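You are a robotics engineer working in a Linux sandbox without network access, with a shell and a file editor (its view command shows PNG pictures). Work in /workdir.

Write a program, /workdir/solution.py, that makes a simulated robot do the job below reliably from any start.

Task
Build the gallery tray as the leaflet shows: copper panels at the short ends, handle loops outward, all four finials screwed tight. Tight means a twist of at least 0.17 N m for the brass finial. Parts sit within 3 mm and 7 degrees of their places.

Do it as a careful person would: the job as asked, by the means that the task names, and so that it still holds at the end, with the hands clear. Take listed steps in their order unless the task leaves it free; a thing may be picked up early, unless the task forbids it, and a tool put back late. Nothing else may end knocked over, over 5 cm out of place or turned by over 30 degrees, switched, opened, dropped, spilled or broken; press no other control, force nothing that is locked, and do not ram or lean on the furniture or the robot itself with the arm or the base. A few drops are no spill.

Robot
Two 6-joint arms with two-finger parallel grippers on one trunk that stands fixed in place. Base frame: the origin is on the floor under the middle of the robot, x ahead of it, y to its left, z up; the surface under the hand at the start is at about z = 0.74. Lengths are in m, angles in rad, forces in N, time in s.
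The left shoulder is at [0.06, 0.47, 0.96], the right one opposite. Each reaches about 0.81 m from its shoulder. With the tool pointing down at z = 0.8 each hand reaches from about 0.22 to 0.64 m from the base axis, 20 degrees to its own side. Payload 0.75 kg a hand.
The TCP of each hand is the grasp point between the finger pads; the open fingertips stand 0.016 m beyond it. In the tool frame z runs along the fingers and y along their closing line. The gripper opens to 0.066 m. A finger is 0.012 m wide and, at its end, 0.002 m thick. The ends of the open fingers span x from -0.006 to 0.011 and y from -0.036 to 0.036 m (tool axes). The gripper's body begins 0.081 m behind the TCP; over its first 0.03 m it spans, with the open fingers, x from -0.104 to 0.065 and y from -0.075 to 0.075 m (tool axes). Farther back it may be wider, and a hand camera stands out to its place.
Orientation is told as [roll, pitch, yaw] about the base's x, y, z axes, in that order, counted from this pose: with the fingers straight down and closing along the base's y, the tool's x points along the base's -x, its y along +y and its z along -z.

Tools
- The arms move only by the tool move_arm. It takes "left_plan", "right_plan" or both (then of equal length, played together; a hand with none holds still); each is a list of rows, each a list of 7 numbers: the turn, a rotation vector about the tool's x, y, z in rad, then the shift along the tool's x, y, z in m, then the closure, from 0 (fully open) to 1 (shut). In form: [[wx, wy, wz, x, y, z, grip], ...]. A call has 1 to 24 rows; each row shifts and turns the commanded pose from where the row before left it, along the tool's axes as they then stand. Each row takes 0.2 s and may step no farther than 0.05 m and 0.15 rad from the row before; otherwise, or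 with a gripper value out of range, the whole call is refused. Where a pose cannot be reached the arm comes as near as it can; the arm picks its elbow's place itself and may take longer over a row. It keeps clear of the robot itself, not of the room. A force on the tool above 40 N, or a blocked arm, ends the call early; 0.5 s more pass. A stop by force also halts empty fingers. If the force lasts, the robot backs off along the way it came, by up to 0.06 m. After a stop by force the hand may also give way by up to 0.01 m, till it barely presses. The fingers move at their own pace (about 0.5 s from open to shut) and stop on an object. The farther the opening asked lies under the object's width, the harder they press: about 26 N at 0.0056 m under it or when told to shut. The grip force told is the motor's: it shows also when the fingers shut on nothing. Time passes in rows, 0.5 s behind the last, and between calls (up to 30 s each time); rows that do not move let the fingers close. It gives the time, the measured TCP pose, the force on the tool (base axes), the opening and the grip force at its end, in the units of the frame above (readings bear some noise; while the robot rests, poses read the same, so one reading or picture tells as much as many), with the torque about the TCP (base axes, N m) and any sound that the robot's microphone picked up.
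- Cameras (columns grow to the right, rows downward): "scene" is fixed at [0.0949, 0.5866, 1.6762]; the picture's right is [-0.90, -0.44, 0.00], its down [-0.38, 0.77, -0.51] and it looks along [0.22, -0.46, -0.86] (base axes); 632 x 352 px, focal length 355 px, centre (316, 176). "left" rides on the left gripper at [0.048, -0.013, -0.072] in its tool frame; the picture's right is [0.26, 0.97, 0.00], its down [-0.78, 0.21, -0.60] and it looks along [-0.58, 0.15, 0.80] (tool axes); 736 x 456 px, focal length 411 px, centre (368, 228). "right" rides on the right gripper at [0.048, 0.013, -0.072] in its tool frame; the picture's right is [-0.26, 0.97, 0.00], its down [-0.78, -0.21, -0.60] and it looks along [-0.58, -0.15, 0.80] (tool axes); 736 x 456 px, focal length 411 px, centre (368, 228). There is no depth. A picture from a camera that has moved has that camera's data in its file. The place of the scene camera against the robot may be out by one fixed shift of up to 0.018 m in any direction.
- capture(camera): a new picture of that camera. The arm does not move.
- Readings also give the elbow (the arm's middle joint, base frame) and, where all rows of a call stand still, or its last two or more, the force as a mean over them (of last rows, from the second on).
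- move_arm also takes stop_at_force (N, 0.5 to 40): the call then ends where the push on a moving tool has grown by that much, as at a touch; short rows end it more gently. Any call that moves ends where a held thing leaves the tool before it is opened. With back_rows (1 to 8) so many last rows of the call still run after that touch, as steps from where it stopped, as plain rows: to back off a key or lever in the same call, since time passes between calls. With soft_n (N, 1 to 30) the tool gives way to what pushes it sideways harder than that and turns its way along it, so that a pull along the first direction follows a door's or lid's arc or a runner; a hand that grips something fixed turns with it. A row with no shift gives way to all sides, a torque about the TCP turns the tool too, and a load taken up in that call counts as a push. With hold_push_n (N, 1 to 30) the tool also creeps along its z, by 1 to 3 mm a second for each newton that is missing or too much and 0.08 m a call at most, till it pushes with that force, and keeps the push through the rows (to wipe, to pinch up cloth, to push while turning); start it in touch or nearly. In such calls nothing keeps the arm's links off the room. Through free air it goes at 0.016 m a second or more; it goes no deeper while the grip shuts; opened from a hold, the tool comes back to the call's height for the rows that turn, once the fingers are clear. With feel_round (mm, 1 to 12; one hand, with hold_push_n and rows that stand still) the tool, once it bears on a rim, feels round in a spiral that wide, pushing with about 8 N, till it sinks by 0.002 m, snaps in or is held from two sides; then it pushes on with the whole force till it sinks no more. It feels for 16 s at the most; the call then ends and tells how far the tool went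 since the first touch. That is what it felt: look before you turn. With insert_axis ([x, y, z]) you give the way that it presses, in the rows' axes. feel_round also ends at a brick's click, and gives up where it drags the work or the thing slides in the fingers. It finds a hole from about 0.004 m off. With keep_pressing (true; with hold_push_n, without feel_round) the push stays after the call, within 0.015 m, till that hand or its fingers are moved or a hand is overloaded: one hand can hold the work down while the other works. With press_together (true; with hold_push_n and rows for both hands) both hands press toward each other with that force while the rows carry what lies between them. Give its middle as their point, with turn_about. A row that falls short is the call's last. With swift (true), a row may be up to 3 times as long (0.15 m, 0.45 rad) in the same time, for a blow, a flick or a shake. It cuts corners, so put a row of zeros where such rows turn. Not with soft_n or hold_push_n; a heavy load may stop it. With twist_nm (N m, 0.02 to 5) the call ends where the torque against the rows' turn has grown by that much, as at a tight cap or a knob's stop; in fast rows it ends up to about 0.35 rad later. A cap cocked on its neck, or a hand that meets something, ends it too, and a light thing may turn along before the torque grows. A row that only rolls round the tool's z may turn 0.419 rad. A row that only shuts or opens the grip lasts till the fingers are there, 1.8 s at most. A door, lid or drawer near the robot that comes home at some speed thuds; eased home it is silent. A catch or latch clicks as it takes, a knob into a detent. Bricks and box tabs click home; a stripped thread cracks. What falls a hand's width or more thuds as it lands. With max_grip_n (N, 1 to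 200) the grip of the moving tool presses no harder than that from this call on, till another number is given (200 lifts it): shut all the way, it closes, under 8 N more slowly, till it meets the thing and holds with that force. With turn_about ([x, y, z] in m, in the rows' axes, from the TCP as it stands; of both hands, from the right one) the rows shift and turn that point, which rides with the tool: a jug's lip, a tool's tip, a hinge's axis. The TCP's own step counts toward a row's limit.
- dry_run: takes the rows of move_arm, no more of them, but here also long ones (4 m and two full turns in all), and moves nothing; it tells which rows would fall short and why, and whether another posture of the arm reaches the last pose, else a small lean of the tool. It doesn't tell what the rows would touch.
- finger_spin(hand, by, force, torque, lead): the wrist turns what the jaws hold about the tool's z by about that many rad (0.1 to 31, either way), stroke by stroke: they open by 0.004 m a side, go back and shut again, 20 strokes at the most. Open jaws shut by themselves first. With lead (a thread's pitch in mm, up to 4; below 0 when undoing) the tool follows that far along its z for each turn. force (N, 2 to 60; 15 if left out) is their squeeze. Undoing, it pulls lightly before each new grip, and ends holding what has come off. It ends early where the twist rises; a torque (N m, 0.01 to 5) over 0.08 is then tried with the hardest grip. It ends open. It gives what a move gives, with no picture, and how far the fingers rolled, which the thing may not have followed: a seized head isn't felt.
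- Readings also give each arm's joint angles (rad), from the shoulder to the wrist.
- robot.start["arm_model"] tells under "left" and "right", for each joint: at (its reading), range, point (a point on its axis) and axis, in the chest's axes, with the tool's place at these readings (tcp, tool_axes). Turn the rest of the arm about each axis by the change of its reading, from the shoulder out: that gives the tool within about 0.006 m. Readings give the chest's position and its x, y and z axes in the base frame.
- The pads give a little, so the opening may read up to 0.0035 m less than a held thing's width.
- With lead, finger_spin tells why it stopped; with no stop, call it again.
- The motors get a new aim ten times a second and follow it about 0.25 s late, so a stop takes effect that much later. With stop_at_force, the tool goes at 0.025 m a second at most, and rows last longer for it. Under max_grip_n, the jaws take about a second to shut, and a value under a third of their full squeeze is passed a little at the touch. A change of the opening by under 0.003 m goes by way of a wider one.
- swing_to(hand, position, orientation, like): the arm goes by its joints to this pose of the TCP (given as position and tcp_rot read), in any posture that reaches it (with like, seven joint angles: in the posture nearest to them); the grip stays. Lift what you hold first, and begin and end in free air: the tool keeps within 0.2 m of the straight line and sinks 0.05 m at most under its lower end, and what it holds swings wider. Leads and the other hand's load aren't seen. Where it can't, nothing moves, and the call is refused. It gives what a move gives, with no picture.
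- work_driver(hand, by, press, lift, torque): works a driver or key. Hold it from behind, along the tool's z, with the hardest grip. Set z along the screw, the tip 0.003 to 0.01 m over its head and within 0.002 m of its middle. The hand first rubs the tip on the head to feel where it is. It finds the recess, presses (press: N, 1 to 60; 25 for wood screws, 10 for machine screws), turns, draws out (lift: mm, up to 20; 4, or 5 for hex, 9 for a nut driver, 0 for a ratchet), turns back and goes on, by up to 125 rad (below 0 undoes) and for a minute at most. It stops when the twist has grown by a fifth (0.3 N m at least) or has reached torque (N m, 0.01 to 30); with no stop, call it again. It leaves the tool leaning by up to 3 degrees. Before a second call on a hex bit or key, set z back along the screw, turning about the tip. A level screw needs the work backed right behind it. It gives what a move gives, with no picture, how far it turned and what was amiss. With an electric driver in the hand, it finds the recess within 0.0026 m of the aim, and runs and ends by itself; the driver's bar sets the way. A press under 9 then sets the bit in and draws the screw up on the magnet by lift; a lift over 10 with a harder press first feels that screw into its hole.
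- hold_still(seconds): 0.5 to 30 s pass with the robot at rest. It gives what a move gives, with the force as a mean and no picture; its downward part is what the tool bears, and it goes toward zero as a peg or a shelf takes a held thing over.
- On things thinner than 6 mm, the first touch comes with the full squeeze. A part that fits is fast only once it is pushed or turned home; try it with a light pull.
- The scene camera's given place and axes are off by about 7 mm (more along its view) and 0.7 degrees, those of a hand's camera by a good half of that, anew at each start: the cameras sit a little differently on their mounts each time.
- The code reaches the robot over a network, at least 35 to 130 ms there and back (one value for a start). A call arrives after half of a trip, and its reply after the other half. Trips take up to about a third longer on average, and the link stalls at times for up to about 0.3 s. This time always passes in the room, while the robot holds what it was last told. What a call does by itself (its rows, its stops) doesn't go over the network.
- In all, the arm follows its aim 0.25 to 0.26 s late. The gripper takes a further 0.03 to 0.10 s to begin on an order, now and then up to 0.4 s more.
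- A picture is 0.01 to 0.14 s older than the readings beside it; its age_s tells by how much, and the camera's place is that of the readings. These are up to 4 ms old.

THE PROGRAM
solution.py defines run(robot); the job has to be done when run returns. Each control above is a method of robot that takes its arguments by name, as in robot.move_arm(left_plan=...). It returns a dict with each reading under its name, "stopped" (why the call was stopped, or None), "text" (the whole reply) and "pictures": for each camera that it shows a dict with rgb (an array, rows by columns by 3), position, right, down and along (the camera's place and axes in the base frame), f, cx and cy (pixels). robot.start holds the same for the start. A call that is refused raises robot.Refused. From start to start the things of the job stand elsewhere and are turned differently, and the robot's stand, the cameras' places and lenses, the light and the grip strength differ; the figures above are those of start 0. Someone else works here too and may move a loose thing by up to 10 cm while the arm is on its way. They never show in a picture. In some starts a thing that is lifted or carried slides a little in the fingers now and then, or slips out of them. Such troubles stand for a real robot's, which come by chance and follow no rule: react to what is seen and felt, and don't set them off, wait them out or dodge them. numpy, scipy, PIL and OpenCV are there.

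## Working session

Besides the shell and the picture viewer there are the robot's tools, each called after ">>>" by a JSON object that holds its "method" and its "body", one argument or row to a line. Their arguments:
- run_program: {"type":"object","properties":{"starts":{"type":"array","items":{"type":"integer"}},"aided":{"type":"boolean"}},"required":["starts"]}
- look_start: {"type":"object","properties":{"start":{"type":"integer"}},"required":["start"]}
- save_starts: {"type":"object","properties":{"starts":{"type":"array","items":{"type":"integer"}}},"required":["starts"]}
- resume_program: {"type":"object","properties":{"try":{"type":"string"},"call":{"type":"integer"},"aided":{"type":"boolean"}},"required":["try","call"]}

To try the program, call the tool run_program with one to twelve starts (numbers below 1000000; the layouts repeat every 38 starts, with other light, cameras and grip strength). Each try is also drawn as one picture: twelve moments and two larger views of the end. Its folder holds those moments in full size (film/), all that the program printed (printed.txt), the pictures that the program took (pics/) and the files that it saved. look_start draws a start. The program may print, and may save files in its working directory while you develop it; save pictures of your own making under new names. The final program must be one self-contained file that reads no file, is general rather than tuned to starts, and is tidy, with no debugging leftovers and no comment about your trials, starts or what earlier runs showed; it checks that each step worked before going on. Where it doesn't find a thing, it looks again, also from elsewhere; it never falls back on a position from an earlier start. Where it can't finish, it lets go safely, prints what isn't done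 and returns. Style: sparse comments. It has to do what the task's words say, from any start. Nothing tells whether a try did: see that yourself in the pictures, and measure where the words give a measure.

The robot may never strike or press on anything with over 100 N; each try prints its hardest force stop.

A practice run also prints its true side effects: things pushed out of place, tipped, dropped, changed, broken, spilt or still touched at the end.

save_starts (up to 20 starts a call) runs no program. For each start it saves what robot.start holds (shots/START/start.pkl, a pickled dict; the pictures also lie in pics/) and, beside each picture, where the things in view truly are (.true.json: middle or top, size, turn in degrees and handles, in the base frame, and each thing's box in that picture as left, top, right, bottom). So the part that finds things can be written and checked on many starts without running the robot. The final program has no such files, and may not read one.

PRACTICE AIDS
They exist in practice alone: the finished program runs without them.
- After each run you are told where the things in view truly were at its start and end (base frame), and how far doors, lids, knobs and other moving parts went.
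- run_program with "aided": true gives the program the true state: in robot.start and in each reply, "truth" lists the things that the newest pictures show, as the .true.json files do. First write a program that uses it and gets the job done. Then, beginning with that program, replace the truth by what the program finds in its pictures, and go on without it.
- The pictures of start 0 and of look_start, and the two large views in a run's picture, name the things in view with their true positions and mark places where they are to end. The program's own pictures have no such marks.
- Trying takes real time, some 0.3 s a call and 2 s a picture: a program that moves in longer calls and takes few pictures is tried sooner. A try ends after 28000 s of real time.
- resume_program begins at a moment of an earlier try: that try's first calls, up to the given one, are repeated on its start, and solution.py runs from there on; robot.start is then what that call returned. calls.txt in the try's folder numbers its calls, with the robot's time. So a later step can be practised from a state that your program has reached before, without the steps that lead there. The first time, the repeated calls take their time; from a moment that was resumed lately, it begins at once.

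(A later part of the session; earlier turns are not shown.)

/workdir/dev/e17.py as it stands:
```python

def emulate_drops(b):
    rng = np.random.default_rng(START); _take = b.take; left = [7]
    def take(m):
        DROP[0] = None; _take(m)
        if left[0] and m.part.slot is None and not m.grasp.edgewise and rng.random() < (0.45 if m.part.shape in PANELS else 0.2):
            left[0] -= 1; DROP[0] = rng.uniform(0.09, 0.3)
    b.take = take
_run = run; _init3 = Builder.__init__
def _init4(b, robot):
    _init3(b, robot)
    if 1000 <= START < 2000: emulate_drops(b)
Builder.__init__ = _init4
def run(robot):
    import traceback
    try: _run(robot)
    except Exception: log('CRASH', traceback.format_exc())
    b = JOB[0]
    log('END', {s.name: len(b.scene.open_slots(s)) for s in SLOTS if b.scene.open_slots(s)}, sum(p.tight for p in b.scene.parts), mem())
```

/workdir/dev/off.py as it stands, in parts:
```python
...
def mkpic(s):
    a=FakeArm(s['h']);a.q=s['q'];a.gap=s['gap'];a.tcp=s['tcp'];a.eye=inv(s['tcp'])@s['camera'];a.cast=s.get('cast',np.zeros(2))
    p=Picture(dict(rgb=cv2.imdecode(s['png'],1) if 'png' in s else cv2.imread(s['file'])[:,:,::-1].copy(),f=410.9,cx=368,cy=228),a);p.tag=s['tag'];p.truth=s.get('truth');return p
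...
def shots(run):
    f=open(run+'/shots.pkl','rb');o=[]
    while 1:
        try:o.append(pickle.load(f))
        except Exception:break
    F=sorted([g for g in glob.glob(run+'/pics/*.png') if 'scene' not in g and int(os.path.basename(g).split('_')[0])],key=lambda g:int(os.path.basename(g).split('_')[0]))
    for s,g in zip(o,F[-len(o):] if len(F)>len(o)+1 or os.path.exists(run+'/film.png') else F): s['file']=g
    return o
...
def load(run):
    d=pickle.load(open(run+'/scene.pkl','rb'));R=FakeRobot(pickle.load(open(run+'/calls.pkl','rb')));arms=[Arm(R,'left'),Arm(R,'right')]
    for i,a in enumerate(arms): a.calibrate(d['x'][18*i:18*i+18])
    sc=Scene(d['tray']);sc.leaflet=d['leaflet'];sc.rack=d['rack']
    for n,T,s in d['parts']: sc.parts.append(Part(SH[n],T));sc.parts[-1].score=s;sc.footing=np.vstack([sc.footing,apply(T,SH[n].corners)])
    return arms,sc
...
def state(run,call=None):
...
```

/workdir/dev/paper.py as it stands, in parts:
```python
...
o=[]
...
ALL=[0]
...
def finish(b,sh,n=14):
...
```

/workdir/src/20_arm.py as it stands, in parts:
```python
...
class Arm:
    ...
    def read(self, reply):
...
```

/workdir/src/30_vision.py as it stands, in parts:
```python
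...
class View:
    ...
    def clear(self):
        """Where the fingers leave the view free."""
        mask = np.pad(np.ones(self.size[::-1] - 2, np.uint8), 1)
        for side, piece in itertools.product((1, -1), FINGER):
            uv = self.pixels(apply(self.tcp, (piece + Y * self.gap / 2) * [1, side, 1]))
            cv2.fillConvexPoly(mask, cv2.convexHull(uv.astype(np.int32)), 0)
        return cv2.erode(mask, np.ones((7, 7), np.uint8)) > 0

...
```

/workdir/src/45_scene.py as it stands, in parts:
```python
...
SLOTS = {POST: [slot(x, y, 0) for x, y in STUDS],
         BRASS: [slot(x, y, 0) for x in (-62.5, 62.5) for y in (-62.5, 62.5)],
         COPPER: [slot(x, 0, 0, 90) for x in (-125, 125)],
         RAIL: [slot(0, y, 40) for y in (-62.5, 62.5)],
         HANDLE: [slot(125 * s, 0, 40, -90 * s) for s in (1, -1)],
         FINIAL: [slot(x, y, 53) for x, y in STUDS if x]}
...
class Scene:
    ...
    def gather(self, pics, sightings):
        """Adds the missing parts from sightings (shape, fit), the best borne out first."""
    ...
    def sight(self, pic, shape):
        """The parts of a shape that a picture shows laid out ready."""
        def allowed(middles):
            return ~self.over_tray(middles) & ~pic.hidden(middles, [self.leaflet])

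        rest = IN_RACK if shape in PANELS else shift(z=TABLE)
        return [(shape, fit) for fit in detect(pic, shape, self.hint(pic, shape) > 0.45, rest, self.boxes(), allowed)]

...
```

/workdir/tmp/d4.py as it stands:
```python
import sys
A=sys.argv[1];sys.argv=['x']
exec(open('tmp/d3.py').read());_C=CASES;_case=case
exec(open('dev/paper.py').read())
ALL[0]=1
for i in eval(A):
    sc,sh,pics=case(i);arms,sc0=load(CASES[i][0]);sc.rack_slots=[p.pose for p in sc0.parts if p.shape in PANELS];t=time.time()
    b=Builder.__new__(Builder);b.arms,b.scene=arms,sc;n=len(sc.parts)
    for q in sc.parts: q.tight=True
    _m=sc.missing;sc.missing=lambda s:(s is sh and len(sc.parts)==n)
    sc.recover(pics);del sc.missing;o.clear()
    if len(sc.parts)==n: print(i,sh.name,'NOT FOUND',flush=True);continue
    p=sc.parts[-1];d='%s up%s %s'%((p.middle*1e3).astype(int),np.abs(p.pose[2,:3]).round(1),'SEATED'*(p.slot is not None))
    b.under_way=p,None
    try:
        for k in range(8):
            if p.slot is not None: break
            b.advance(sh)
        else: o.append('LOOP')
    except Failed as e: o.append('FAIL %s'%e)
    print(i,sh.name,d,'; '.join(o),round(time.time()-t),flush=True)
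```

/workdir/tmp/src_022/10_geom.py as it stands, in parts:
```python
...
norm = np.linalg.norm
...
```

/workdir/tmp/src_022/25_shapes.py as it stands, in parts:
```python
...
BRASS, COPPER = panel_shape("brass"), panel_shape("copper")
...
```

View /workdir/tmp/a.png

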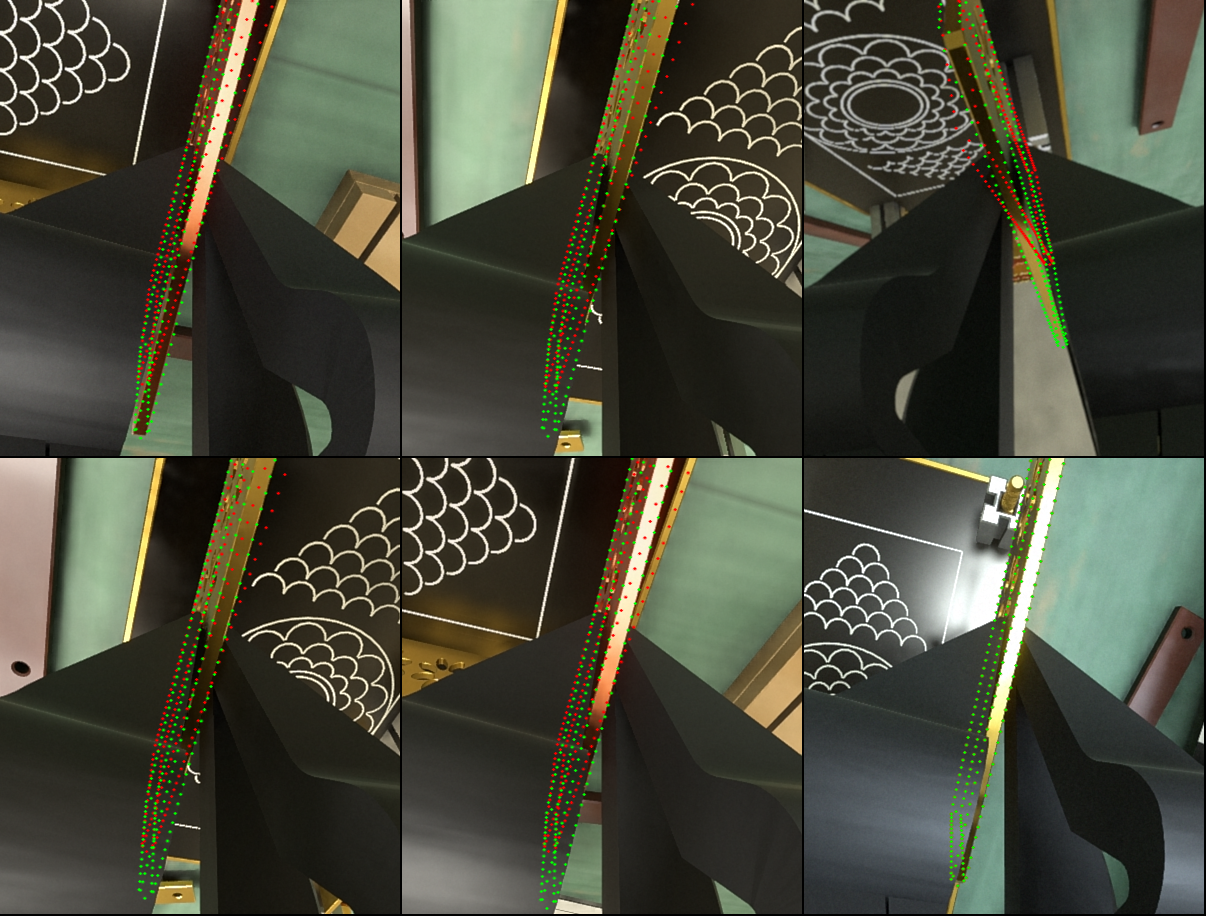

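```bash
cd /workdir && export OMP_NUM_THREADS=1; cat > tmp/g3.py <<'E'
exec(open('dev/off.py').read())
def log(*a): pass
for run in sys.argv[1:]:
    run='runs/'+run;S=shots(run);arms,sc0=load(run);t=time.time()
    n=next(i for i,s in enumerate(S) if s['scene'] and s['scene'][1]);m=next(i for i,s in enumerate(S) if s['scene'])
    sc=Scene(sc0.tray);sc.leaflet=sc0.leaflet
    close=[mkpic(s) for s in S[m+2:n]]
    sc.gather([mkpic(s) for s in S[m:m+2]]+close,[x for p in close for sh in SLOTS for x in sc.sight(p,sh)])
    err=[min([norm(p.middle-q.middle) for q in sc0.parts if q.shape is p.shape]+[.9])*1e3 for p in sc.parts]
    print(run[-8:],len(sc0.parts),len(sc.parts),'max diff %.1f'%max(err),'min score %.2f'%min(p.score for p in sc.parts),int(time.time()-t),flush=True)
E
(timeout 570 python3 tmp/g3.py 022_start1039 022_start128 022_start117 022_start136 022_start115 022_start1028 & timeout 570 python3 tmp/g3.py 022_start119 022_start122 022_start139 022_start150 022_start1041 022_start1032; wait) 2>&1
```

```text
start119 20 20 max diff 1.5 min score 1.40 31
tart1039 20 20 max diff 3.8 min score 1.47 33
start122 20 20 max diff 2.4 min score 1.33 31
start128 20 20 max diff 2.6 min score 1.28 31
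start139 20 20 max diff 3.1 min score 1.35 32
start117 20 20 max diff 1.1 min score 1.10 31
start136 20 20 max diff 2.6 min score 1.28 30
start150 20 20 max diff 3.0 min score 1.12 31
tart1041 20 20 max diff 4.2 min score 1.29 27
start115 20 20 max diff 2.5 min score 1.26 29
tart1032 20 20 max diff 3.3 min score 1.28 28
tart1028 20 20 max diff 3.2 min score 1.20 34
```

```bash
cd /workdir && export OMP_NUM_THREADS=1; cat dev/paper.py; ls runs/022_start1028/state_* | sed 's/.*_//' | sort -n | tr '\n' ' '; grep -E "MOVE|TROUBLE|DEVDROP" runs/022_start1028/log.txt | sed -n 8,24p | cut -c1-150
```

```text
exec(open('dev/sim.py').read())
o=[]
def log(*a): pass
def save_state(b): pass
ALL=[0]
def log_move(b,m):
    if m.cost>5 or ALL[0]: o.append(brief(m))
def take(b,m): m.arm.part,m.arm.grasp=m.part,m.grasp;m.arm.hold=inv(m.grasp.pose)
def give(b,arm,place,slot=None): arm.part.pose,arm.part.slot,arm.part.tight=place(),slot,True;arm.part=None
def slide(b,m): m.part.pose=shift(*m.step*(1 if m.part.shape is RAIL else .8))@m.part.pose
def hand_over(b,g,m): meeting(g,m.arm,m.grasp,b.scene.boxes(m.part));g.part=None;take(b,m)
_pull=Handler.pull_tray
class Ok(Exception): pass
def pull(b,step):
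    def t(m): raise Ok
    b.take=t
    try: _pull(b,step);o.append('NOPULL');return False
    except Ok: b.scene.move_tray(shift(*step)@b.scene.tray);o.append('pull %s'%(step[:2]*1e3).astype(int));return True
    finally: del b.take
Builder.take,Builder.give,Builder.slide,Builder.pull_tray,Builder.hand_over=take,give,slide,pull,hand_over
Builder.find_tray=lambda *a:None;Arm.holds=lambda a:True
def finish(b,sh,n=14):
    sc=b.scene
    try:
        for k in range(n):
            if not sc.loose(sh): return True
            b.advance(sh)
        raise Failed('loop')
    except Failed as e:
        o.append('FAIL %s'%e);sc.leads=[]
        for a in b.arms: a.part=None
        while sc.missing(sh): sc.parts.append(Part(sh,shift()))
        for p,S in zip(sc.loose(sh),sc.open_slots(sh)): p.pose,p.slot,p.tight=sc.tray@S,S,True
110.pkl 136.pkl 163.pkl 189.pkl 202.pkl 214.pkl 241.pkl 268.pkl 283.pkl 312.pkl 327.pkl 338.pkl 352.pkl 363.pkl 391.pkl 405.pkl 416.pkl 444.pkl 476.pkl 486.pkl 496.pkl 506.pkl 516.pkl 526.pkl 536.pkl 546.pkl 556.pkl 567.pkl 578.pkl 589.pkl 600.pkl 611.pkl 621.pkl 631.pkl 641.pkl 651.pkl 662.pkl 671.pkl 681.pkl 691.pkl 701.pkl [241 404s p76] MOVE post 5.07 left [416.6 341.6 749.9] [399.1 -87.8 749.9] t-38 x0 w20/36 
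[268 447s p81] MOVE post 4.1 left [312.7 216.4 760. ] [355.  60. 740.] t0 x0 w20/36 RELAY
[283 472s p84] MOVE post 0.93 right [355.  60. 760.] [523.7 -99.8 750. ] t20 x0 w20/36 
[312 519s p89] MOVE brass panel 4.93 left [529.9 357.5 771.3] [417.   98.6 750.2] t0 x0 w3/21 RELAY
[327 539s p92] DEVDROP brass panel [503.9 247.1 880.3]
[327 539s p92] TROUBLE dev drop
[338 558s p96] MOVE brass panel 1.49 left [534.4 393.  771.6] [541.6  87.  750.1] t-20 x0 w3/21 
[352 579s p99] DEVDROP brass panel [552.3 350.8 879.9]
[352 579s p99] TROUBLE dev drop
[363 598s p103] MOVE brass panel 1.64 left [514.  285.5 771.4] [405.2 -25.6 750. ] t-10 x15 w3/21 
[391 643s p110] MOVE brass panel 1.51 left [551.2 463.2 771.4] [541.7  86.7 749.7] t20 x-15 w3/21 
[405 661s p113] DEVDROP brass panel [562.4 409.5 883.9]
[405 661s p113] TROUBLE dev drop
[416 681s p117] MOVE brass panel 0.106 left [536.  392.7 771.4] [417.2  98.7 750.1] t0 x0 w3/21 
[464 748s p126] MOVE brass panel 10.7 left [547.2 300.5 771.8] SLIDE [ -0.  -0. -10.] [-0.9  5.  57.2] [ -8.4 -39.1   0. ]
[486 788s p132] MOVE brass panel 4.64 left [543.8 277.6 767.9] SLIDE [ -0.  -0. -10.] [-64.2  10.8  49.8] [-33.7 -21.5   0. ]
[506 832s p137] MOVE brass panel 1.16 left [522.9 281.4 767.6] SLIDE [  0.   0. -10.] [ 65.1  10.5 -12.5] [-33.9 -21.3   0. ]
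```

```bash
cd /workdir && export OMP_NUM_THREADS=1; cat > tmp/g4.py <<'E'
exec(open('dev/paper.py').read())
ALL[0]=1
for c in (444,486,506,526,578):
    b=state('022_start1028',c);o.clear();t=time.time()
    for q in b.scene.parts: q.tight=True
    finish(b,BRASS,10);finish(b,COPPER,8);print(c,'; '.join(o),int(time.time()-t),flush=True)
E
(timeout 570 python3 tmp/g4.py;timeout 300 python3 tmp/d4.py "[0,1,2,3,10,11,12,20,21,22,23,30]") > tmp/o0.txt 2>&1 & timeout 570 python3 tmp/d4.py "[4,5,6,7,8,9,13,14,15,16,17,18,19,31,32,33,34,35,36,37,38,39,40,43,56]" > tmp/o1.txt 2>&1; wait; cat tmp/o0.txt tmp/o1.txt | cut -c1-330
```

```text
444 pull [-14   1]; copp> 10.1 l t20 x0 w3/11 @539,424; bras 6.5 slide l [ 7 39] @549,446; bras> 10.7 l t0 x20 w39/53 @555,477; bras> 10.3 r t0 @555,477; bras 0.9 l t20; copp> 14.0 l t0 x-48 w3/11 @526,324; bras> 5.9 l t0 x35 w39/53; bras 3.7 r t20; copp 0.4 l t10; copp 0.1 r t0 7
486 copp> 10.1 l t20 x0 w3/11 @517,304; bras> 11.4 l t0 x20 w39/53 @543,277; bras> 10.6 r t0 @543,277; bras 1.2 l t20; copp> 12.6 l t0 x0 w3/11 @539,424; bras 6.8 slide l [-7 39] @549,446; bras> 4.5 l t0 x35 w39/53; bras 3.8 r t20; copp 0.5 l t10; copp 0.2 r t10 6
506 copp> 10.1 l t20 x0 w3/11 @518,305; bras> 12.8 l t0 x-35 w39/53 @522,281; bras> 10.3 r t0 @522,281; bras 1.2 l t20; copp> 12.6 l t0 x0 w3/11 @539,424; bras 6.4 slide l [ 7 39] @549,446; bras> 4.5 l t0 x35 w39/53; bras 3.8 r t20; copp 0.4 l t10; copp 0.2 r t10 6
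526 copp> 10.1 l t20 x0 w3/11 @509,302; bras> 11.2 l t0 x35 w39/53 @505,280; bras> 10.3 r t0 @505,280; bras 1.2 l t20; copp> 12.6 l t0 x0 w3/11 @539,424; bras 6.2 slide l [ 7 39] @549,446; bras> 4.5 l t0 x35 w39/53; bras 3.8 r t20; copp 0.4 l t10; copp 0.2 r t10 6
578 copp> 8.6 l t10; bras> 11.1 l t0 x20 w39/53 @548,284; bras> 10.6 r t0 @548,284; bras 1.2 l t20; copp> 12.6 l t0 x0 w3/11 @539,424; bras 6.9 slide l [ 7 39] @549,446; bras> 4.5 l t0 x35 w39/53; bras 3.8 r t20; copp 0.4 l t10; copp 0.2 r t10 7
0 brass panel [355  61 769] up[0. 0. 1.] SEATED  4
1 brass panel [488 364 771] up[0. 0. 1.]  bras 0.1 l t0 4
2 copper panel [491 383 767] up[0.  1.  0.3]  copp 11.2 slide l [39 -5] @491,383; copp> 4.1 l t-15 x35 w39/53; copp 3.1 r t0 7
3 copper panel [479 292 771] up[0. 0. 1.]  copp 0.1 l t0 4
10 brass panel [473 271 771] up[0. 0. 1.]  bras 0.1 l t0 4
11 brass panel [577 303 767] up[0.5 0.9 0. ]  NOPULL; bras> 5.2 l t30 x-35 w39/53; bras 4.8 r t-20 9
12 brass panel [479 379 771] up[0. 0. 1.]  bras 0.1 l t0 4
20 brass panel [450 249 741] up[0. 1. 0.]  bras> 7.6 l t0; bras 0.8 l t20; bras 0.1 l t0; bras 0.1 l t0; bras> 4.9 l t0 x35 w39/49; bras 3.4 r t20 10
21 brass panel [439 469 771] up[0. 0. 1.]  bras 0.1 l t0 4
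22 brass panel [450 249 741] up[0. 1. 0.]  bras> 4.7 l t0 x35 w39/49; bras 3.2 r t10 7
23 copper panel [434 434 771] up[0. 0. 1.]  copp 0.2 l t0 4
30 brass panel [489 181 753] up[0.  0.8 0.6]  bras 18.3 slide l [39  1] @489,181; bras> 13.1 l t0 x48 w3/11 @521,182; bras 1.2 r t20 7
4 rail [585  98 744] up[0. 0. 1.]  rail 3.3 l t30 4
5 handle [ 364 -262  750] up[0. 0. 1.]  hand 0.2 r t0 2
6 handle [ 334 -454  750] up[0. 0. 1.]  hand 0.3 r t-10 2
7 finial [ 479 -305  753] up[0. 0. 1.]  fini 0.2 r t0 3
8 finial [ 664 -299  754] up[0. 0. 1.]  fini> 4.3 r t-30; fini 0.2 r t0 4
9 finial [294  31 754] up[0. 0. 1.]  fini 0.2 l t0 3
13 rail [288 133 744] up[0. 0. 1.]  rail 0.5 l t0 2
14 rail [556  57 744] up[0. 0. 1.]  rail 1.6 l t30 2
15 handle [ 340 -175  751] up[0. 0. 1.]  hand 0.2 r t0 2
16 handle [ 366 -384  751] up[0. 0. 1.]  hand 0.2 r t0 2
17 finial [ 570 -303  753] up[0. 0. 1.]  pull [ -3 -29]; fini 0.2 r t0 3
18 finial [ 508 -145  754] up[0. 0. 1.]  pull [ -3 -29]; fini 0.2 r t0 3
19 finial [ 451 -229  753] up[0. 0. 1.]  pull [ -3 -29]; fini 0.2 r t0 3
31 brass panel [484 301 768] up[0.  1.  0.3]  pull [-29  -1]; bras> 10.1 l t0 x-16 w3/11 @483,320; bras 0.7 r t20; bras 0.1 l t0; bras 10.7 slide l [-39  -1] @484,301; bras> 4.5 l t-30 x35 w39/53; bras 3.1 r t0 10
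32 copper panel [481 376 763] up[0. 1. 0.]  pull [-29  -1]; copp> 5.9 l t-15 x35 w39/49; copp 3.1 r t0 7
33 copper panel [484 266 764] up[0.  1.  0.1]  pull [-29  -1]; copp> 6.2 l t15 x-35 w39/49; copp 3.1 r t0 7
34 rail [ 598 -178  743] up[0. 0. 1.]  rail 2.7 r t-30 2
35 handle [ 397 -176  750] up[0. 0. 1.]  hand 1.4 r t-10 2
36 handle [ 417 -403  751] up[0. 0. 1.]  hand 0.6 r t-10 2
37 finial [ 542 -214  754] up[0. 0. 1.]  pull [-29  -1]; fini 0.1 r t0 3
38 finial [ 543 -212  753] up[0. 0. 1.]  pull [-29  -1]; fini 0.1 r t0 3
39 finial [ 446 -286  754] up[0. 0. 1.]  pull [-29  -1]; fini 0.2 r t0 3
40 finial [ 543 -212  753] up[0. 0. 1.]  pull [-29  -1]; fini 0.1 r t0 3
43 finial [ 493 -213  751] up[1. 0. 0.]  fini> 13.8 r t-90 x0 w23/29 @493,-213; fini> 7.5 l t-45; fini 0.6 l t0 8
56 handle [ 452 -241  752] up[0.  0.1 1. ]  hand 0.1 r t0 1
```

```bash
cd /workdir && cp -r src tmp/src_023 && cat src/*.py dev/hooks.py dev/e17.py > solution.py && python3 -c "import ast;ast.parse(open('solution.py').read())" && df -h /workdir | tail -1 && du -sh runs
```

```text
/dev/vda        252G  6.4G   75G   8% /
4.7G	runs
```

>>> {"method": "run_program", "body": {
  "starts": [152,156,159,162,163,168,169,175,1038,1052,1054,1066],
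  "aided": true
}}

```text
start 152: the program ran to its end; ended at 1627 s after 1036 calls; force stops 0; side effects: none; picture: runs/023_start152/film.png
truly, at the start (base frame, m): oblong tray middle [0.436, 0.055, 0.777], turned 93.0 degrees; grooved post middle [0.286, 0.37, 0.76], turned -118.0 degrees; grooved post middle [0.399, 0.339, 0.76], turned -22.0 degrees; grooved post middle [0.605, 0.304, 0.76], turned -97.0 degrees; grooved post middle [0.28, 0.508, 0.76], turned 172.0 degrees; grooved post middle [0.549, 0.269, 0.76], turned 44.0 degrees; grooved post middle [0.356, 0.259, 0.76], turned 82.0 degrees; brass panel middle [0.501, 0.503, 0.772], turned -3.0 degrees; brass panel middle [0.497, 0.431, 0.772], turned -3.0 degrees; brass panel middle [0.495, 0.395, 0.772], turned -3.0 degrees; brass panel middle [0.491, 0.323, 0.772], turned -3.0 degrees; copper panel middle [0.499, 0.467, 0.772], turned -3.0 degrees; copper panel middle [0.493, 0.359, 0.772], turned -3.0 degrees; wooden rail middle [0.26, -0.014, 0.744], turned -90.0 degrees; wooden rail middle [0.581, 0.008, 0.744], turned -93.0 degrees; loop handle middle [0.373, -0.195, 0.752], turned 161.0 degrees
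truly, at the end (base frame, m): oblong tray middle [0.376, 0.054, 0.777], turned 92.0 degrees; grooved post middle [0.309, 0.176, 0.77], turned -178.0 degrees; grooved post middle [0.444, -0.068, 0.77], turned -178.0 degrees; grooved post middle [0.319, -0.074, 0.77], turned -178.0 degrees; grooved post middle [0.439, 0.056, 0.77], turned 5.0 degrees; grooved post middle [0.314, 0.052, 0.77], turned 0.0 degrees; brass panel middle [0.442, -0.007, 0.77], turned 92.0 degrees; brass panel middle [0.437, 0.118, 0.77], turned -88.0 degrees; brass panel middle [0.317, -0.012, 0.77], turned -88.0 degrees; copper panel middle [0.382, -0.072, 0.77], turned 2.0 degrees; copper panel middle [0.372, 0.179, 0.77], turned 2.0 degrees; wooden rail middle [0.313, 0.052, 0.794], turned -88.0 degrees; wooden rail middle [0.44, 0.056, 0.794], turned -88.0 degrees; loop handle middle [0.372, 0.198, 0.802], turned 92.0 degrees; loop handle middle [0.383, -0.09, 0.802], turned -88.0 degrees; brass finial middle [0.444, -0.069, 0.818], turned -116.0 degrees

start 156: the program ran to its end; ended at 1534 s after 989 calls; force stops 0; side effects: none; picture: runs/023_start156/film.png
truly, at the start (base frame, m): oblong tray middle [0.45, 0.1, 0.777], turned -90.0 degrees; grooved post middle [0.652, 0.267, 0.76], turned 114.0 degrees; grooved post middle [0.422, 0.329, 0.76], turned 45.0 degrees; grooved post middle [0.571, 0.552, 0.76], turned -106.0 degrees; grooved post middle [0.422, 0.283, 0.76], turned -163.0 degrees; grooved post middle [0.435, 0.381, 0.76], turned 152.0 degrees; grooved post middle [0.438, 0.615, 0.76], turned -41.0 degrees; brass panel middle [0.549, 0.491, 0.772], turned 4.0 degrees; brass panel middle [0.554, 0.419, 0.772], turned 4.0 degrees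; brass panel middle [0.557, 0.383, 0.772], turned 4.0 degrees; brass panel middle [0.562, 0.311, 0.772], turned 4.0 degrees; copper panel middle [0.552, 0.455, 0.772], turned 4.0 degrees; copper panel middle [0.559, 0.347, 0.772], turned 4.0 degrees; wooden rail middle [0.322, 0.098, 0.744], turned -88.0 degrees; wooden rail middle [0.623, 0.038, 0.744], turned 101.0 degrees; loop handle middle [0.381, -0.109, 0.752], turned -86.0 degrees
truly, at the end (base frame, m): oblong tray middle [0.371, 0.063, 0.777], turned -89.0 degrees; grooved post middle [0.437, -0.06, 0.77], turned 1.0 degrees; grooved post middle [0.434, 0.065, 0.77], turned 2.0 degrees; grooved post middle [0.312, -0.064, 0.77], turned -178.0 degrees; grooved post middle [0.309, 0.061, 0.77], turned -179.0 degrees; grooved post middle [0.43, 0.19, 0.77], turned -179.0 degrees; grooved post middle [0.306, 0.186, 0.77], turned -88.0 degrees; brass panel middle [0.432, 0.128, 0.77], turned -88.0 degrees; brass panel middle [0.31, -0.001, 0.77], turned -89.0 degrees; brass panel middle [0.308, 0.124, 0.77], turned -89.0 degrees; brass panel middle [0.436, 0.003, 0.77], turned -88.0 degrees; copper panel middle [0.368, 0.188, 0.77], turned 2.0 degrees; copper panel middle [0.375, -0.062, 0.77], turned 2.0 degrees; wooden rail middle [0.309, 0.062, 0.794], turned -89.0 degrees; wooden rail middle [0.434, 0.065, 0.794], turned 92.0 degrees; loop handle middle [0.368, 0.208, 0.802], turned 91.0 degrees

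start 159: the program ran to its end; ended at 1661 s after 1095 calls; force stops 0; side effects: none; picture: runs/023_start159/film.png
truly, at the start (base frame, m): oblong tray middle [0.47, 0.0, 0.777], turned -90.0 degrees; grooved post middle [0.517, 0.451, 0.76], turned -53.0 degrees; grooved post middle [0.601, 0.425, 0.76], turned -22.0 degrees; grooved post middle [0.403, 0.337, 0.76], turned -83.0 degrees; grooved post middle [0.415, 0.285, 0.76], turned 24.0 degrees; grooved post middle [0.414, 0.205, 0.76], turned 50.0 degrees; grooved post middle [0.396, 0.413, 0.76], turned -88.0 degrees; brass panel middle [0.63, 0.359, 0.772], turned -30.0 degrees; brass panel middle [0.593, 0.297, 0.772], turned -30.0 degrees; brass panel middle [0.575, 0.266, 0.772], turned -30.0 degrees; brass panel middle [0.539, 0.204, 0.772], turned -30.0 degrees; copper panel middle [0.612, 0.328, 0.772], turned -30.0 degrees; copper panel middle [0.557, 0.235, 0.772], turned -30.0 degrees; wooden rail middle [0.299, 0.025, 0.744], turned -93.0 degrees; wooden rail middle [0.611, -0.059, 0.744], turned -89.0 degrees; loop handle middle [0.375, -0.278, 0.752], turned 166.0 degrees
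truly, at the end (base frame, m): oblong tray middle [0.425, -0.006, 0.777], turned -90.0 degrees; grooved post middle [0.363, -0.006, 0.77], turned 180.0 degrees; grooved post middle [0.488, 0.119, 0.77], turned -90.0 degrees; grooved post middle [0.488, -0.131, 0.77], turned 180.0 degrees; grooved post middle [0.363, -0.131, 0.77], turned 90.0 degrees; grooved post middle [0.363, 0.119, 0.77], turned 90.0 degrees; grooved post middle [0.488, -0.006, 0.77], turned 90.0 degrees; brass panel middle [0.489, 0.056, 0.77], turned -90.0 degrees; brass panel middle [0.364, -0.068, 0.77], turned -90.0 degrees; brass panel middle [0.489, -0.068, 0.77], turned -90.0 degrees; brass panel middle [0.364, 0.057, 0.77], turned -90.0 degrees; copper panel middle [0.426, -0.131, 0.77], turned 0.0 degrees; copper panel middle [0.426, 0.119, 0.77], turned 0.0 degrees; wooden rail middle [0.362, -0.006, 0.794], turned -90.0 degrees; wooden rail middle [0.489, -0.007, 0.794], turned -90.0 degrees; loop handle middle [0.427, 0.138, 0.802], turned 90.0 degrees

start 162: the program ran to its end; ended at 1825 s after 1208 calls; force stops 0; side effects: none; picture: runs/023_start162/film.png
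truly, at the start (base frame, m): oblong tray middle [0.449, -0.063, 0.777], turned -91.0 degrees; grooved post middle [0.468, 0.161, 0.76], turned 20.0 degrees; grooved post middle [0.422, 0.143, 0.76], turned 11.0 degrees; grooved post middle [0.37, 0.196, 0.76], turned -100.0 degrees; grooved post middle [0.307, 0.137, 0.76], turned -76.0 degrees; grooved post middle [0.34, 0.297, 0.76], turned -89.0 degrees; grooved post middle [0.682, 0.367, 0.76], turned 144.0 degrees; brass panel middle [0.516, 0.403, 0.772], turned 5.0 degrees; brass panel middle [0.522, 0.331, 0.772], turned 5.0 degrees; brass panel middle [0.525, 0.295, 0.772], turned 5.0 degrees; brass panel middle [0.531, 0.223, 0.772], turned 5.0 degrees; copper panel middle [0.519, 0.367, 0.772], turned 5.0 degrees; copper panel middle [0.528, 0.259, 0.772], turned 5.0 degrees; wooden rail middle [0.317, -0.071, 0.744], turned -89.0 degrees; wooden rail middle [0.597, 0.033, 0.744], turned -94.0 degrees; loop handle middle [0.374, -0.305, 0.752], turned 106.0 degrees
truly, at the end (base frame, m): oblong tray middle [0.43, -0.006, 0.777], turned -90.0 degrees; grooved post middle [0.369, 0.12, 0.77], turned 5.0 degrees; grooved post middle [0.367, -0.131, 0.77], turned 90.0 degrees; grooved post middle [0.493, -0.006, 0.77], turned 180.0 degrees; grooved post middle [0.368, -0.006, 0.77], turned 90.0 degrees; brass panel middle [0.493, 0.056, 0.77], turned 90.0 degrees; brass panel middle [0.492, -0.07, 0.77], turned -90.0 degrees; brass panel middle [0.369, 0.056, 0.77], turned -90.0 degrees; brass panel middle [0.368, -0.069, 0.77], turned -90.0 degrees; copper panel middle [0.431, 0.12, 0.77], turned 0.0 degrees; wooden rail middle [0.368, -0.006, 0.794], turned -90.0 degrees; wooden rail middle [0.493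, -0.007, 0.794], turned -90.0 degrees; loop handle middle [0.432, 0.139, 0.802], turned 90.0 degrees; brass finial middle [0.369, 0.12, 0.818], turned -27.0 degrees; brass finial middle [0.494, 0.119, 0.818], turned 13.0 degrees; panel rack middle [0.523, 0.313, 0.751], turned -85.0 degrees

start 163: the program ran to its end; ended at 1748 s after 1142 calls; force stops 0; side effects: none; picture: runs/023_start163/film.png
truly, at the start (base frame, m): oblong tray middle [0.482, -0.032, 0.777], turned -89.0 degrees; grooved post middle [0.355, 0.188, 0.76], turned 152.0 degrees; grooved post middle [0.395, 0.468, 0.76], turned -148.0 degrees; grooved post middle [0.698, 0.324, 0.76], turned -79.0 degrees; grooved post middle [0.328, 0.272, 0.76], turned 83.0 degrees; grooved post middle [0.627, 0.152, 0.76], turned 21.0 degrees; grooved post middle [0.63, 0.207, 0.76], turned 114.0 degrees; brass panel middle [0.516, 0.431, 0.772], turned 11.0 degrees; brass panel middle [0.53, 0.36, 0.772], turned 11.0 degrees; brass panel middle [0.537, 0.325, 0.772], turned 11.0 degrees; brass panel middle [0.55, 0.254, 0.772], turned 11.0 degrees; copper panel middle [0.523, 0.396, 0.772], turned 11.0 degrees; copper panel middle [0.543, 0.29, 0.772], turned 11.0 degrees; wooden rail middle [0.31, -0.023, 0.744], turned -85.0 degrees; wooden rail middle [0.648, -0.067, 0.744], turned -104.0 degrees; loop handle middle [0.407, -0.27, 0.752], turned 85.0 degrees
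truly, at the end (base frame, m): oblong tray middle [0.4, -0.042, 0.777], turned -94.0 degrees; grooved post middle [0.463, -0.045, 0.77], turned -3.0 degrees; grooved post middle [0.346, 0.087, 0.77], turned 87.0 degrees; grooved post middle [0.338, -0.037, 0.77], turned 86.0 degrees; brass panel middle [0.459, -0.107, 0.77], turned -94.0 degrees; brass panel middle [0.342, 0.026, 0.77], turned -94.0 degrees; brass panel middle [0.467, 0.018, 0.77], turned -94.0 degrees; copper panel middle [0.409, 0.084, 0.77], turned -4.0 degrees; wooden rail middle [0.337, -0.038, 0.794], turned -94.0 degrees; wooden rail middle [0.463, -0.045, 0.794], turned -94.0 degrees; loop handle middle [0.41, 0.102, 0.802], turned 86.0 degrees; loop handle middle [0.392, -0.186, 0.802], turned -94.0 degrees; brass finial middle [0.345, 0.087, 0.818], turned -50.0 degrees; brass finial middle [0.47, 0.079, 0.818], turned -150.0 degrees; panel rack middle [0.533, 0.343, 0.751], turned -79.0 degrees

start 168: the program ran to its end; ended at 1634 s after 1049 calls; force stops 0; side effects: none; picture: runs/023_start168/film.png
truly, at the start (base frame, m): oblong tray middle [0.4, -0.066, 0.777], turned -89.0 degrees; grooved post middle [0.372, 0.147, 0.76], turned 100.0 degrees; grooved post middle [0.566, 0.382, 0.76], turned 90.0 degrees; grooved post middle [0.305, 0.334, 0.76], turned -117.0 degrees; grooved post middle [0.247, 0.315, 0.76], turned -157.0 degrees; grooved post middle [0.279, 0.202, 0.76], turned 146.0 degrees; grooved post middle [0.325, 0.128, 0.76], turned 130.0 degrees; brass panel middle [0.419, 0.381, 0.772], turned -13.0 degrees; brass panel middle [0.403, 0.311, 0.772], turned -13.0 degrees; brass panel middle [0.395, 0.275, 0.772], turned -13.0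 degrees; brass panel middle [0.38, 0.205, 0.772], turned -13.0 degrees; copper panel middle [0.411, 0.346, 0.772], turned -13.0 degrees; copper panel middle [0.388, 0.24, 0.772], turned -13.0 degrees; wooden rail middle [0.224, -0.018, 0.744], turned -89.0 degrees; wooden rail middle [0.562, 0.141, 0.744], turned 88.0 degrees; loop handle middle [0.302, -0.296, 0.752], turned 92.0 degrees
truly, at the end (base frame, m): oblong tray middle [0.367, -0.073, 0.777], turned -91.0 degrees; grooved post middle [0.432, 0.052, 0.77], turned 89.0 degrees; grooved post middle [0.307, 0.053, 0.77], turned 179.0 degrees; grooved post middle [0.43, -0.073, 0.77], turned 0.0 degrees; grooved post middle [0.429, -0.199, 0.77], turned -1.0 degrees; brass panel middle [0.431, -0.01, 0.77], turned 89.0 degrees; brass panel middle [0.43, -0.135, 0.77], turned -91.0 degrees; brass panel middle [0.306, -0.01, 0.77], turned -90.0 degrees; copper panel middle [0.37, 0.052, 0.77], turned 0.0 degrees; wooden rail middle [0.43, -0.073, 0.794], turned -91.0 degrees; wooden rail middle [0.305, -0.073, 0.794], turned 89.0 degrees; loop handle middle [0.37, 0.072, 0.802], turned 89.0 degrees; brass finial middle [0.428, -0.199, 0.818], turned -124.0 degrees; brass finial middle [0.306, 0.053, 0.818], turned -178.0 degrees; brass finial middle [0.431, 0.051, 0.818], turned 107.0 degrees; panel rack middle [0.399, 0.293, 0.751], turned -103.0 degrees

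start 169: the program ran to its end; ended at 1664 s after 1048 calls; force stops 0; side effects: none; picture: runs/023_start169/film.png
truly, at the start (base frame, m): oblong tray middle [0.385, 0.106, 0.777], turned -90.0 degrees; grooved post middle [0.333, 0.555, 0.76], turned -49.0 degrees; grooved post middle [0.305, 0.623, 0.76], turned -1.0 degrees; grooved post middle [0.22, 0.44, 0.76], turned -62.0 degrees; grooved post middle [0.506, 0.387, 0.76], turned -5.0 degrees; grooved post middle [0.491, 0.306, 0.76], turned 139.0 degrees; grooved post middle [0.472, 0.575, 0.76], turned 29.0 degrees; brass panel middle [0.413, 0.474, 0.772], turned -28.0 degrees; brass panel middle [0.379, 0.41, 0.772], turned -28.0 degrees; brass panel middle [0.363, 0.378, 0.772], turned -28.0 degrees; brass panel middle [0.329, 0.314, 0.772], turned -28.0 degrees; copper panel middle [0.396, 0.442, 0.772], turned -28.0 degrees; copper panel middle [0.346, 0.346, 0.772], turned -28.0 degrees; wooden rail middle [0.229, 0.167, 0.744], turned -83.0 degrees; wooden rail middle [0.522, 0.064, 0.744], turned -98.0 degrees; loop handle middle [0.258, -0.126, 0.752], turned -87.0 degrees
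truly, at the end (base frame, m): oblong tray middle [0.305, 0.111, 0.777], turned -88.0 degrees; grooved post middle [0.238, 0.233, 0.77], turned -178.0 degrees; grooved post middle [0.243, 0.108, 0.77], turned -88.0 degrees; grooved post middle [0.372, -0.012, 0.77], turned 2.0 degrees; grooved post middle [0.368, 0.113, 0.77], turned 2.0 degrees; grooved post middle [0.363, 0.238, 0.77], turned -178.0 degrees; brass panel middle [0.371, 0.05, 0.77], turned -88.0 degrees; brass panel middle [0.241, 0.17, 0.77], turned -88.0 degrees; brass panel middle [0.366, 0.175, 0.77], turned -88.0 degrees; brass panel middle [0.246, 0.045, 0.77], turned -88.0 degrees; copper panel middle [0.301, 0.235, 0.77], turned 2.0 degrees; copper panel middle [0.311, -0.015, 0.77], turned -178.0 degrees; wooden rail middle [0.368, 0.113, 0.794], turned 92.0 degrees; wooden rail middle [0.242, 0.108, 0.794], turned 92.0 degrees; loop handle middle [0.312, -0.034, 0.802], turned -88.0 degrees; loop handle middle [0.301, 0.255, 0.802], turned 92.0 degrees

start 175: the program ran to its end; ended at 1674 s after 1132 calls; force stops 0; side effects: none; picture: runs/023_start175/film.png
truly, at the start (base frame, m): oblong tray middle [0.438, -0.064, 0.777], turned -98.0 degrees; grooved post middle [0.376, 0.347, 0.76], turned -163.0 degrees; grooved post middle [0.405, 0.272, 0.76], turned -142.0 degrees; grooved post middle [0.262, 0.412, 0.76], turned 161.0 degrees; grooved post middle [0.602, 0.157, 0.76], turned -48.0 degrees; grooved post middle [0.357, 0.22, 0.76], turned -116.0 degrees; grooved post middle [0.365, 0.132, 0.76], turned -133.0 degrees; brass panel middle [0.499, 0.383, 0.772], turned 10.0 degrees; brass panel middle [0.511, 0.312, 0.772], turned 10.0 degrees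; brass panel middle [0.518, 0.277, 0.772], turned 10.0 degrees; brass panel middle [0.53, 0.206, 0.772], turned 10.0 degrees; copper panel middle [0.505, 0.347, 0.772], turned 10.0 degrees; copper panel middle [0.524, 0.241, 0.772], turned 10.0 degrees; wooden rail middle [0.254, -0.078, 0.744], turned -89.0 degrees; wooden rail middle [0.61, -0.104, 0.744], turned 98.0 degrees; loop handle middle [0.328, -0.298, 0.752], turned -111.0 degrees
truly, at the end (base frame, m): oblong tray middle [0.329, -0.057, 0.777], turned -102.0 degrees; grooved post middle [0.242, -0.165, 0.77], turned 167.0 degrees; grooved post middle [0.296, 0.079, 0.77], turned 168.0 degrees; grooved post middle [0.364, -0.192, 0.77], turned 77.0 degrees; grooved post middle [0.269, -0.043, 0.77], turned -103.0 degrees; grooved post middle [0.391, -0.07, 0.77], turned 168.0 degrees; brass panel middle [0.378, -0.13, 0.77], turned -102.0 degrees; brass panel middle [0.405, -0.009, 0.77], turned -102.0 degrees; copper panel middle [0.304, -0.178, 0.77], turned 167.0 degrees; copper panel middle [0.357, 0.066, 0.77], turned -13.0 degrees; wooden rail middle [0.268, -0.043, 0.794], turned -103.0 degrees; wooden rail middle [0.391, -0.07, 0.794], turned 77.0 degrees; loop handle middle [0.299, -0.198, 0.802], turned -102.0 degrees; loop handle middle [0.361, 0.084, 0.802], turned 77.0 degrees; brass finial middle [0.241, -0.165, 0.818], turned 95.0 degrees; brass finial middle [0.418, 0.052, 0.818], turned -141.0 degrees

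start 1038: the program ran to its end; ended at 2441 s after 1538 calls; force stops 0; side effects: none; picture: runs/023_start1038/film.png
truly, at the start (base frame, m): oblong tray middle [0.439, -0.052, 0.777], turned -88.0 degrees; grooved post middle [0.264, 0.419, 0.76], turned 133.0 degrees; grooved post middle [0.366, 0.475, 0.76], turned 100.0 degrees; grooved post middle [0.321, 0.184, 0.76], turned -111.0 degrees; grooved post middle [0.26, 0.169, 0.76], turned -129.0 degrees; grooved post middle [0.313, 0.365, 0.76], turned 12.0 degrees; grooved post middle [0.462, 0.136, 0.76], turned 37.0 degrees; brass panel middle [0.4, 0.374, 0.772], turned 30.0 degrees; brass panel middle [0.436, 0.311, 0.772], turned 30.0 degrees; brass panel middle [0.453, 0.28, 0.772], turned 30.0 degrees; brass panel middle [0.489, 0.217, 0.772], turned 30.0 degrees; copper panel middle [0.418, 0.342, 0.772], turned 30.0 degrees; copper panel middle [0.471, 0.248, 0.772], turned 30.0 degrees; wooden rail middle [0.292, -0.012, 0.744], turned -85.0 degrees; wooden rail middle [0.586, -0.022, 0.744], turned 83.0 degrees; loop handle middle [0.35, -0.267, 0.752], turned -85.0 degrees
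truly, at the end (base frame, m): oblong tray middle [0.348, -0.056, 0.777], turned -93.0 degrees; grooved post middle [0.286, -0.052, 0.77], turned -93.0 degrees; grooved post middle [0.403, -0.184, 0.77], turned 87.0 degrees; grooved post middle [0.293, 0.073, 0.77], turned 177.0 degrees; grooved post middle [0.411, -0.059, 0.77], turned -92.0 degrees; brass panel middle [0.408, -0.121, 0.77], turned 87.0 degrees; brass panel middle [0.29, 0.011, 0.77], turned -93.0 degrees; brass panel middle [0.415, 0.004, 0.77], turned -93.0 degrees; copper panel middle [0.342, -0.181, 0.77], turned 177.0 degrees; copper panel middle [0.356, 0.069, 0.77], turned -3.0 degrees; wooden rail middle [0.285, -0.052, 0.794], turned -93.0 degrees; wooden rail middle [0.411, -0.059, 0.794], turned 87.0 degrees; loop handle middle [0.357, 0.088, 0.802], turned 87.0 degrees; loop handle middle [0.341, -0.2, 0.802], turned -93.0 degrees; brass finial middle [0.403, -0.184, 0.818], turned 47.0 degrees; brass finial middle [0.418, 0.066, 0.818], turned -136.0 degrees

start 1052: the program ran to its end; ended at 2049 s after 1226 calls; force stops 0; side effects: none; picture: runs/023_start1052/film.png
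truly, at the start (base frame, m): oblong tray middle [0.354, -0.018, 0.777], turned -95.0 degrees; grooved post middle [0.328, 0.347, 0.76], turned -129.0 degrees; grooved post middle [0.282, 0.512, 0.76], turned 152.0 degrees; grooved post middle [0.246, 0.324, 0.76], turned -160.0 degrees; grooved post middle [0.519, 0.38, 0.76], turned -82.0 degrees; grooved post middle [0.242, 0.269, 0.76], turned -42.0 degrees; grooved post middle [0.402, 0.473, 0.76], turned -130.0 degrees; brass panel middle [0.432, 0.412, 0.772], turned -6.0 degrees; brass panel middle [0.424, 0.341, 0.772], turned -6.0 degrees; brass panel middle [0.421, 0.305, 0.772], turned -6.0 degrees; brass panel middle [0.414, 0.233, 0.772], turned -6.0 degrees; copper panel middle [0.428, 0.377, 0.772], turned -6.0 degrees; copper panel middle [0.417, 0.269, 0.772], turned -6.0 degrees; wooden rail middle [0.339, 0.177, 0.744], turned -178.0 degrees; wooden rail middle [0.542, 0.049, 0.744], turned -92.0 degrees; loop handle middle [0.26, -0.25, 0.752], turned -89.0 degrees
truly, at the end (base frame, m): oblong tray middle [0.344, -0.017, 0.777], turned -96.0 degrees; grooved post middle [0.295, 0.114, 0.77], turned 174.0 degrees; grooved post middle [0.269, -0.135, 0.77], turned -8.0 degrees; grooved post middle [0.42, 0.101, 0.77], turned -96.0 degrees; grooved post middle [0.406, -0.024, 0.77], turned 86.0 degrees; grooved post middle [0.282, -0.01, 0.77], turned 169.0 degrees; brass panel middle [0.289, 0.052, 0.77], turned -96.0 degrees; brass panel middle [0.4, -0.085, 0.77], turned 84.0 degrees; brass panel middle [0.275, -0.073, 0.77], turned -95.0 degrees; brass panel middle [0.413, 0.038, 0.77], turned -96.0 degrees; copper panel middle [0.331, -0.142, 0.77], turned -6.0 degrees; copper panel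 middle [0.358, 0.108, 0.77], turned -6.0 degrees; wooden rail middle [0.282, -0.01, 0.794], turned 84.0 degrees; wooden rail middle [0.406, -0.023, 0.794], turned -96.0 degrees; loop handle middle [0.328, -0.16, 0.802], turned -96.0 degrees; loop handle middle [0.36, 0.127, 0.802], turned 84.0 degrees

start 1054: the program ran to its end; ended at 1393 s after 799 calls; force stops 0; side effects: none; picture: runs/023_start1054/film.png
truly, at the start (base frame, m): oblong tray middle [0.406, 0.01, 0.777], turned 90.0 degrees; grooved post middle [0.417, 0.294, 0.76], turned 84.0 degrees; grooved post middle [0.413, 0.488, 0.76], turned 101.0 degrees; grooved post middle [0.335, 0.476, 0.76], turned 176.0 degrees; grooved post middle [0.627, 0.207, 0.76], turned 3.0 degrees; grooved post middle [0.285, 0.344, 0.76], turned -175.0 degrees; grooved post middle [0.401, 0.341, 0.76], turned 67.0 degrees; brass panel middle [0.53, 0.411, 0.772], turned -13.0 degrees; brass panel middle [0.515, 0.341, 0.772], turned -13.0 degrees; brass panel middle [0.507, 0.305, 0.772], turned -13.0 degrees; brass panel middle [0.491, 0.235, 0.772], turned -13.0 degrees; copper panel middle [0.523, 0.376, 0.772], turned -13.0 degrees; copper panel middle [0.499, 0.27, 0.772], turned -13.0 degrees; wooden rail middle [0.266, 0.058, 0.744], turned -92.0 degrees; wooden rail middle [0.591, 0.013, 0.744], turned -90.0 degrees; loop handle middle [0.393, -0.229, 0.752], turned -103.0 degrees
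truly, at the end (base frame, m): oblong tray middle [0.406, 0.011, 0.777], turned 90.0 degrees; grooved post middle [0.469, 0.135, 0.77], turned 88.0 degrees; grooved post middle [0.468, -0.115, 0.77], turned 0.0 degrees; grooved post middle [0.343, -0.114, 0.77], turned 91.0 degrees; grooved post middle [0.469, 0.011, 0.77], turned -91.0 degrees; grooved post middle [0.344, 0.136, 0.77], turned 87.0 degrees; grooved post middle [0.343, 0.011, 0.77], turned -92.0 degrees; brass panel middle [0.468, -0.052, 0.77], turned -90.0 degrees; brass panel middle [0.343, 0.074, 0.77], turned -90.0 degrees; brass panel middle [0.469, 0.072, 0.77], turned -90.0 degrees; brass panel middle [0.343, -0.052, 0.77], turned -90.0 degrees; copper panel middle [0.406, -0.114, 0.77], turned -1.0 degrees; copper panel middle [0.384, 0.197, 0.741], turned -12.0 degrees; wooden rail middle [0.266, 0.058, 0.744], turned -92.0 degrees; wooden rail middle [0.591, 0.013, 0.744], turned -90.0 degrees; loop handle middle [0.393, -0.229, 0.752], turned -103.0 degrees
Stopped: dev drop. Not done: 1 x copper panel, 2 x rail, 2 x handle, 4 x finial

start 1066: the program ran to its end; ended at 1819 s after 1119 calls; force stops 0; side effects: none; picture: runs/023_start1066/film.png
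truly, at the start (base frame, m): oblong tray middle [0.476, 0.031, 0.777], turned -96.0 degrees; grooved post middle [0.314, 0.216, 0.76], turned -100.0 degrees; grooved post middle [0.31, 0.395, 0.76], turned -85.0 degrees; grooved post middle [0.554, 0.561, 0.76], turned -64.0 degrees; grooved post middle [0.579, 0.229, 0.76], turned 6.0 degrees; grooved post middle [0.644, 0.34, 0.76], turned 167.0 degrees; grooved post middle [0.436, 0.434, 0.76], turned 151.0 degrees; brass panel middle [0.551, 0.464, 0.772], turned -11.0 degrees; brass panel middle [0.537, 0.393, 0.772], turned -11.0 degrees; brass panel middle [0.53, 0.358, 0.772], turned -11.0 degrees; brass panel middle [0.516, 0.288, 0.772], turned -11.0 degrees; copper panel middle [0.544, 0.429, 0.772], turned -11.0 degrees; copper panel middle [0.523, 0.323, 0.772], turned -11.0 degrees; wooden rail middle [0.326, -0.011, 0.744], turned -88.0 degrees; wooden rail middle [0.648, 0.054, 0.744], turned -88.0 degrees; loop handle middle [0.423, -0.224, 0.752], turned -94.0 degrees
truly, at the end (base frame, m): oblong tray middle [0.427, 0.045, 0.777], turned -95.0 degrees; grooved post middle [0.478, -0.085, 0.77], turned 85.0 degrees; grooved post middle [0.354, -0.073, 0.77], turned -5.0 degrees; grooved post middle [0.377, 0.176, 0.77], turned -95.0 degrees; grooved post middle [0.502, 0.164, 0.77], turned -5.0 degrees; grooved post middle [0.49, 0.039, 0.77], turned 175.0 degrees; grooved post middle [0.365, 0.051, 0.77], turned 175.0 degrees; brass panel middle [0.485, -0.023, 0.77], turned -95.0 degrees; brass panel middle [0.496, 0.101, 0.77], turned -95.0 degrees; copper panel middle [0.416, -0.08, 0.77], turned -5.0 degrees; copper panel middle [0.44, 0.169, 0.77], turned -6.0 degrees; wooden rail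 middle [0.364, 0.051, 0.794], turned -95.0 degrees; wooden rail middle [0.49, 0.04, 0.794], turned -95.0 degrees; loop handle middle [0.415, -0.098, 0.802], turned -95.0 degrees; loop handle middle [0.442, 0.189, 0.802], turned 85.0 degrees; brass finial middle [0.501, 0.164, 0.818], turned -61.0 degrees
```

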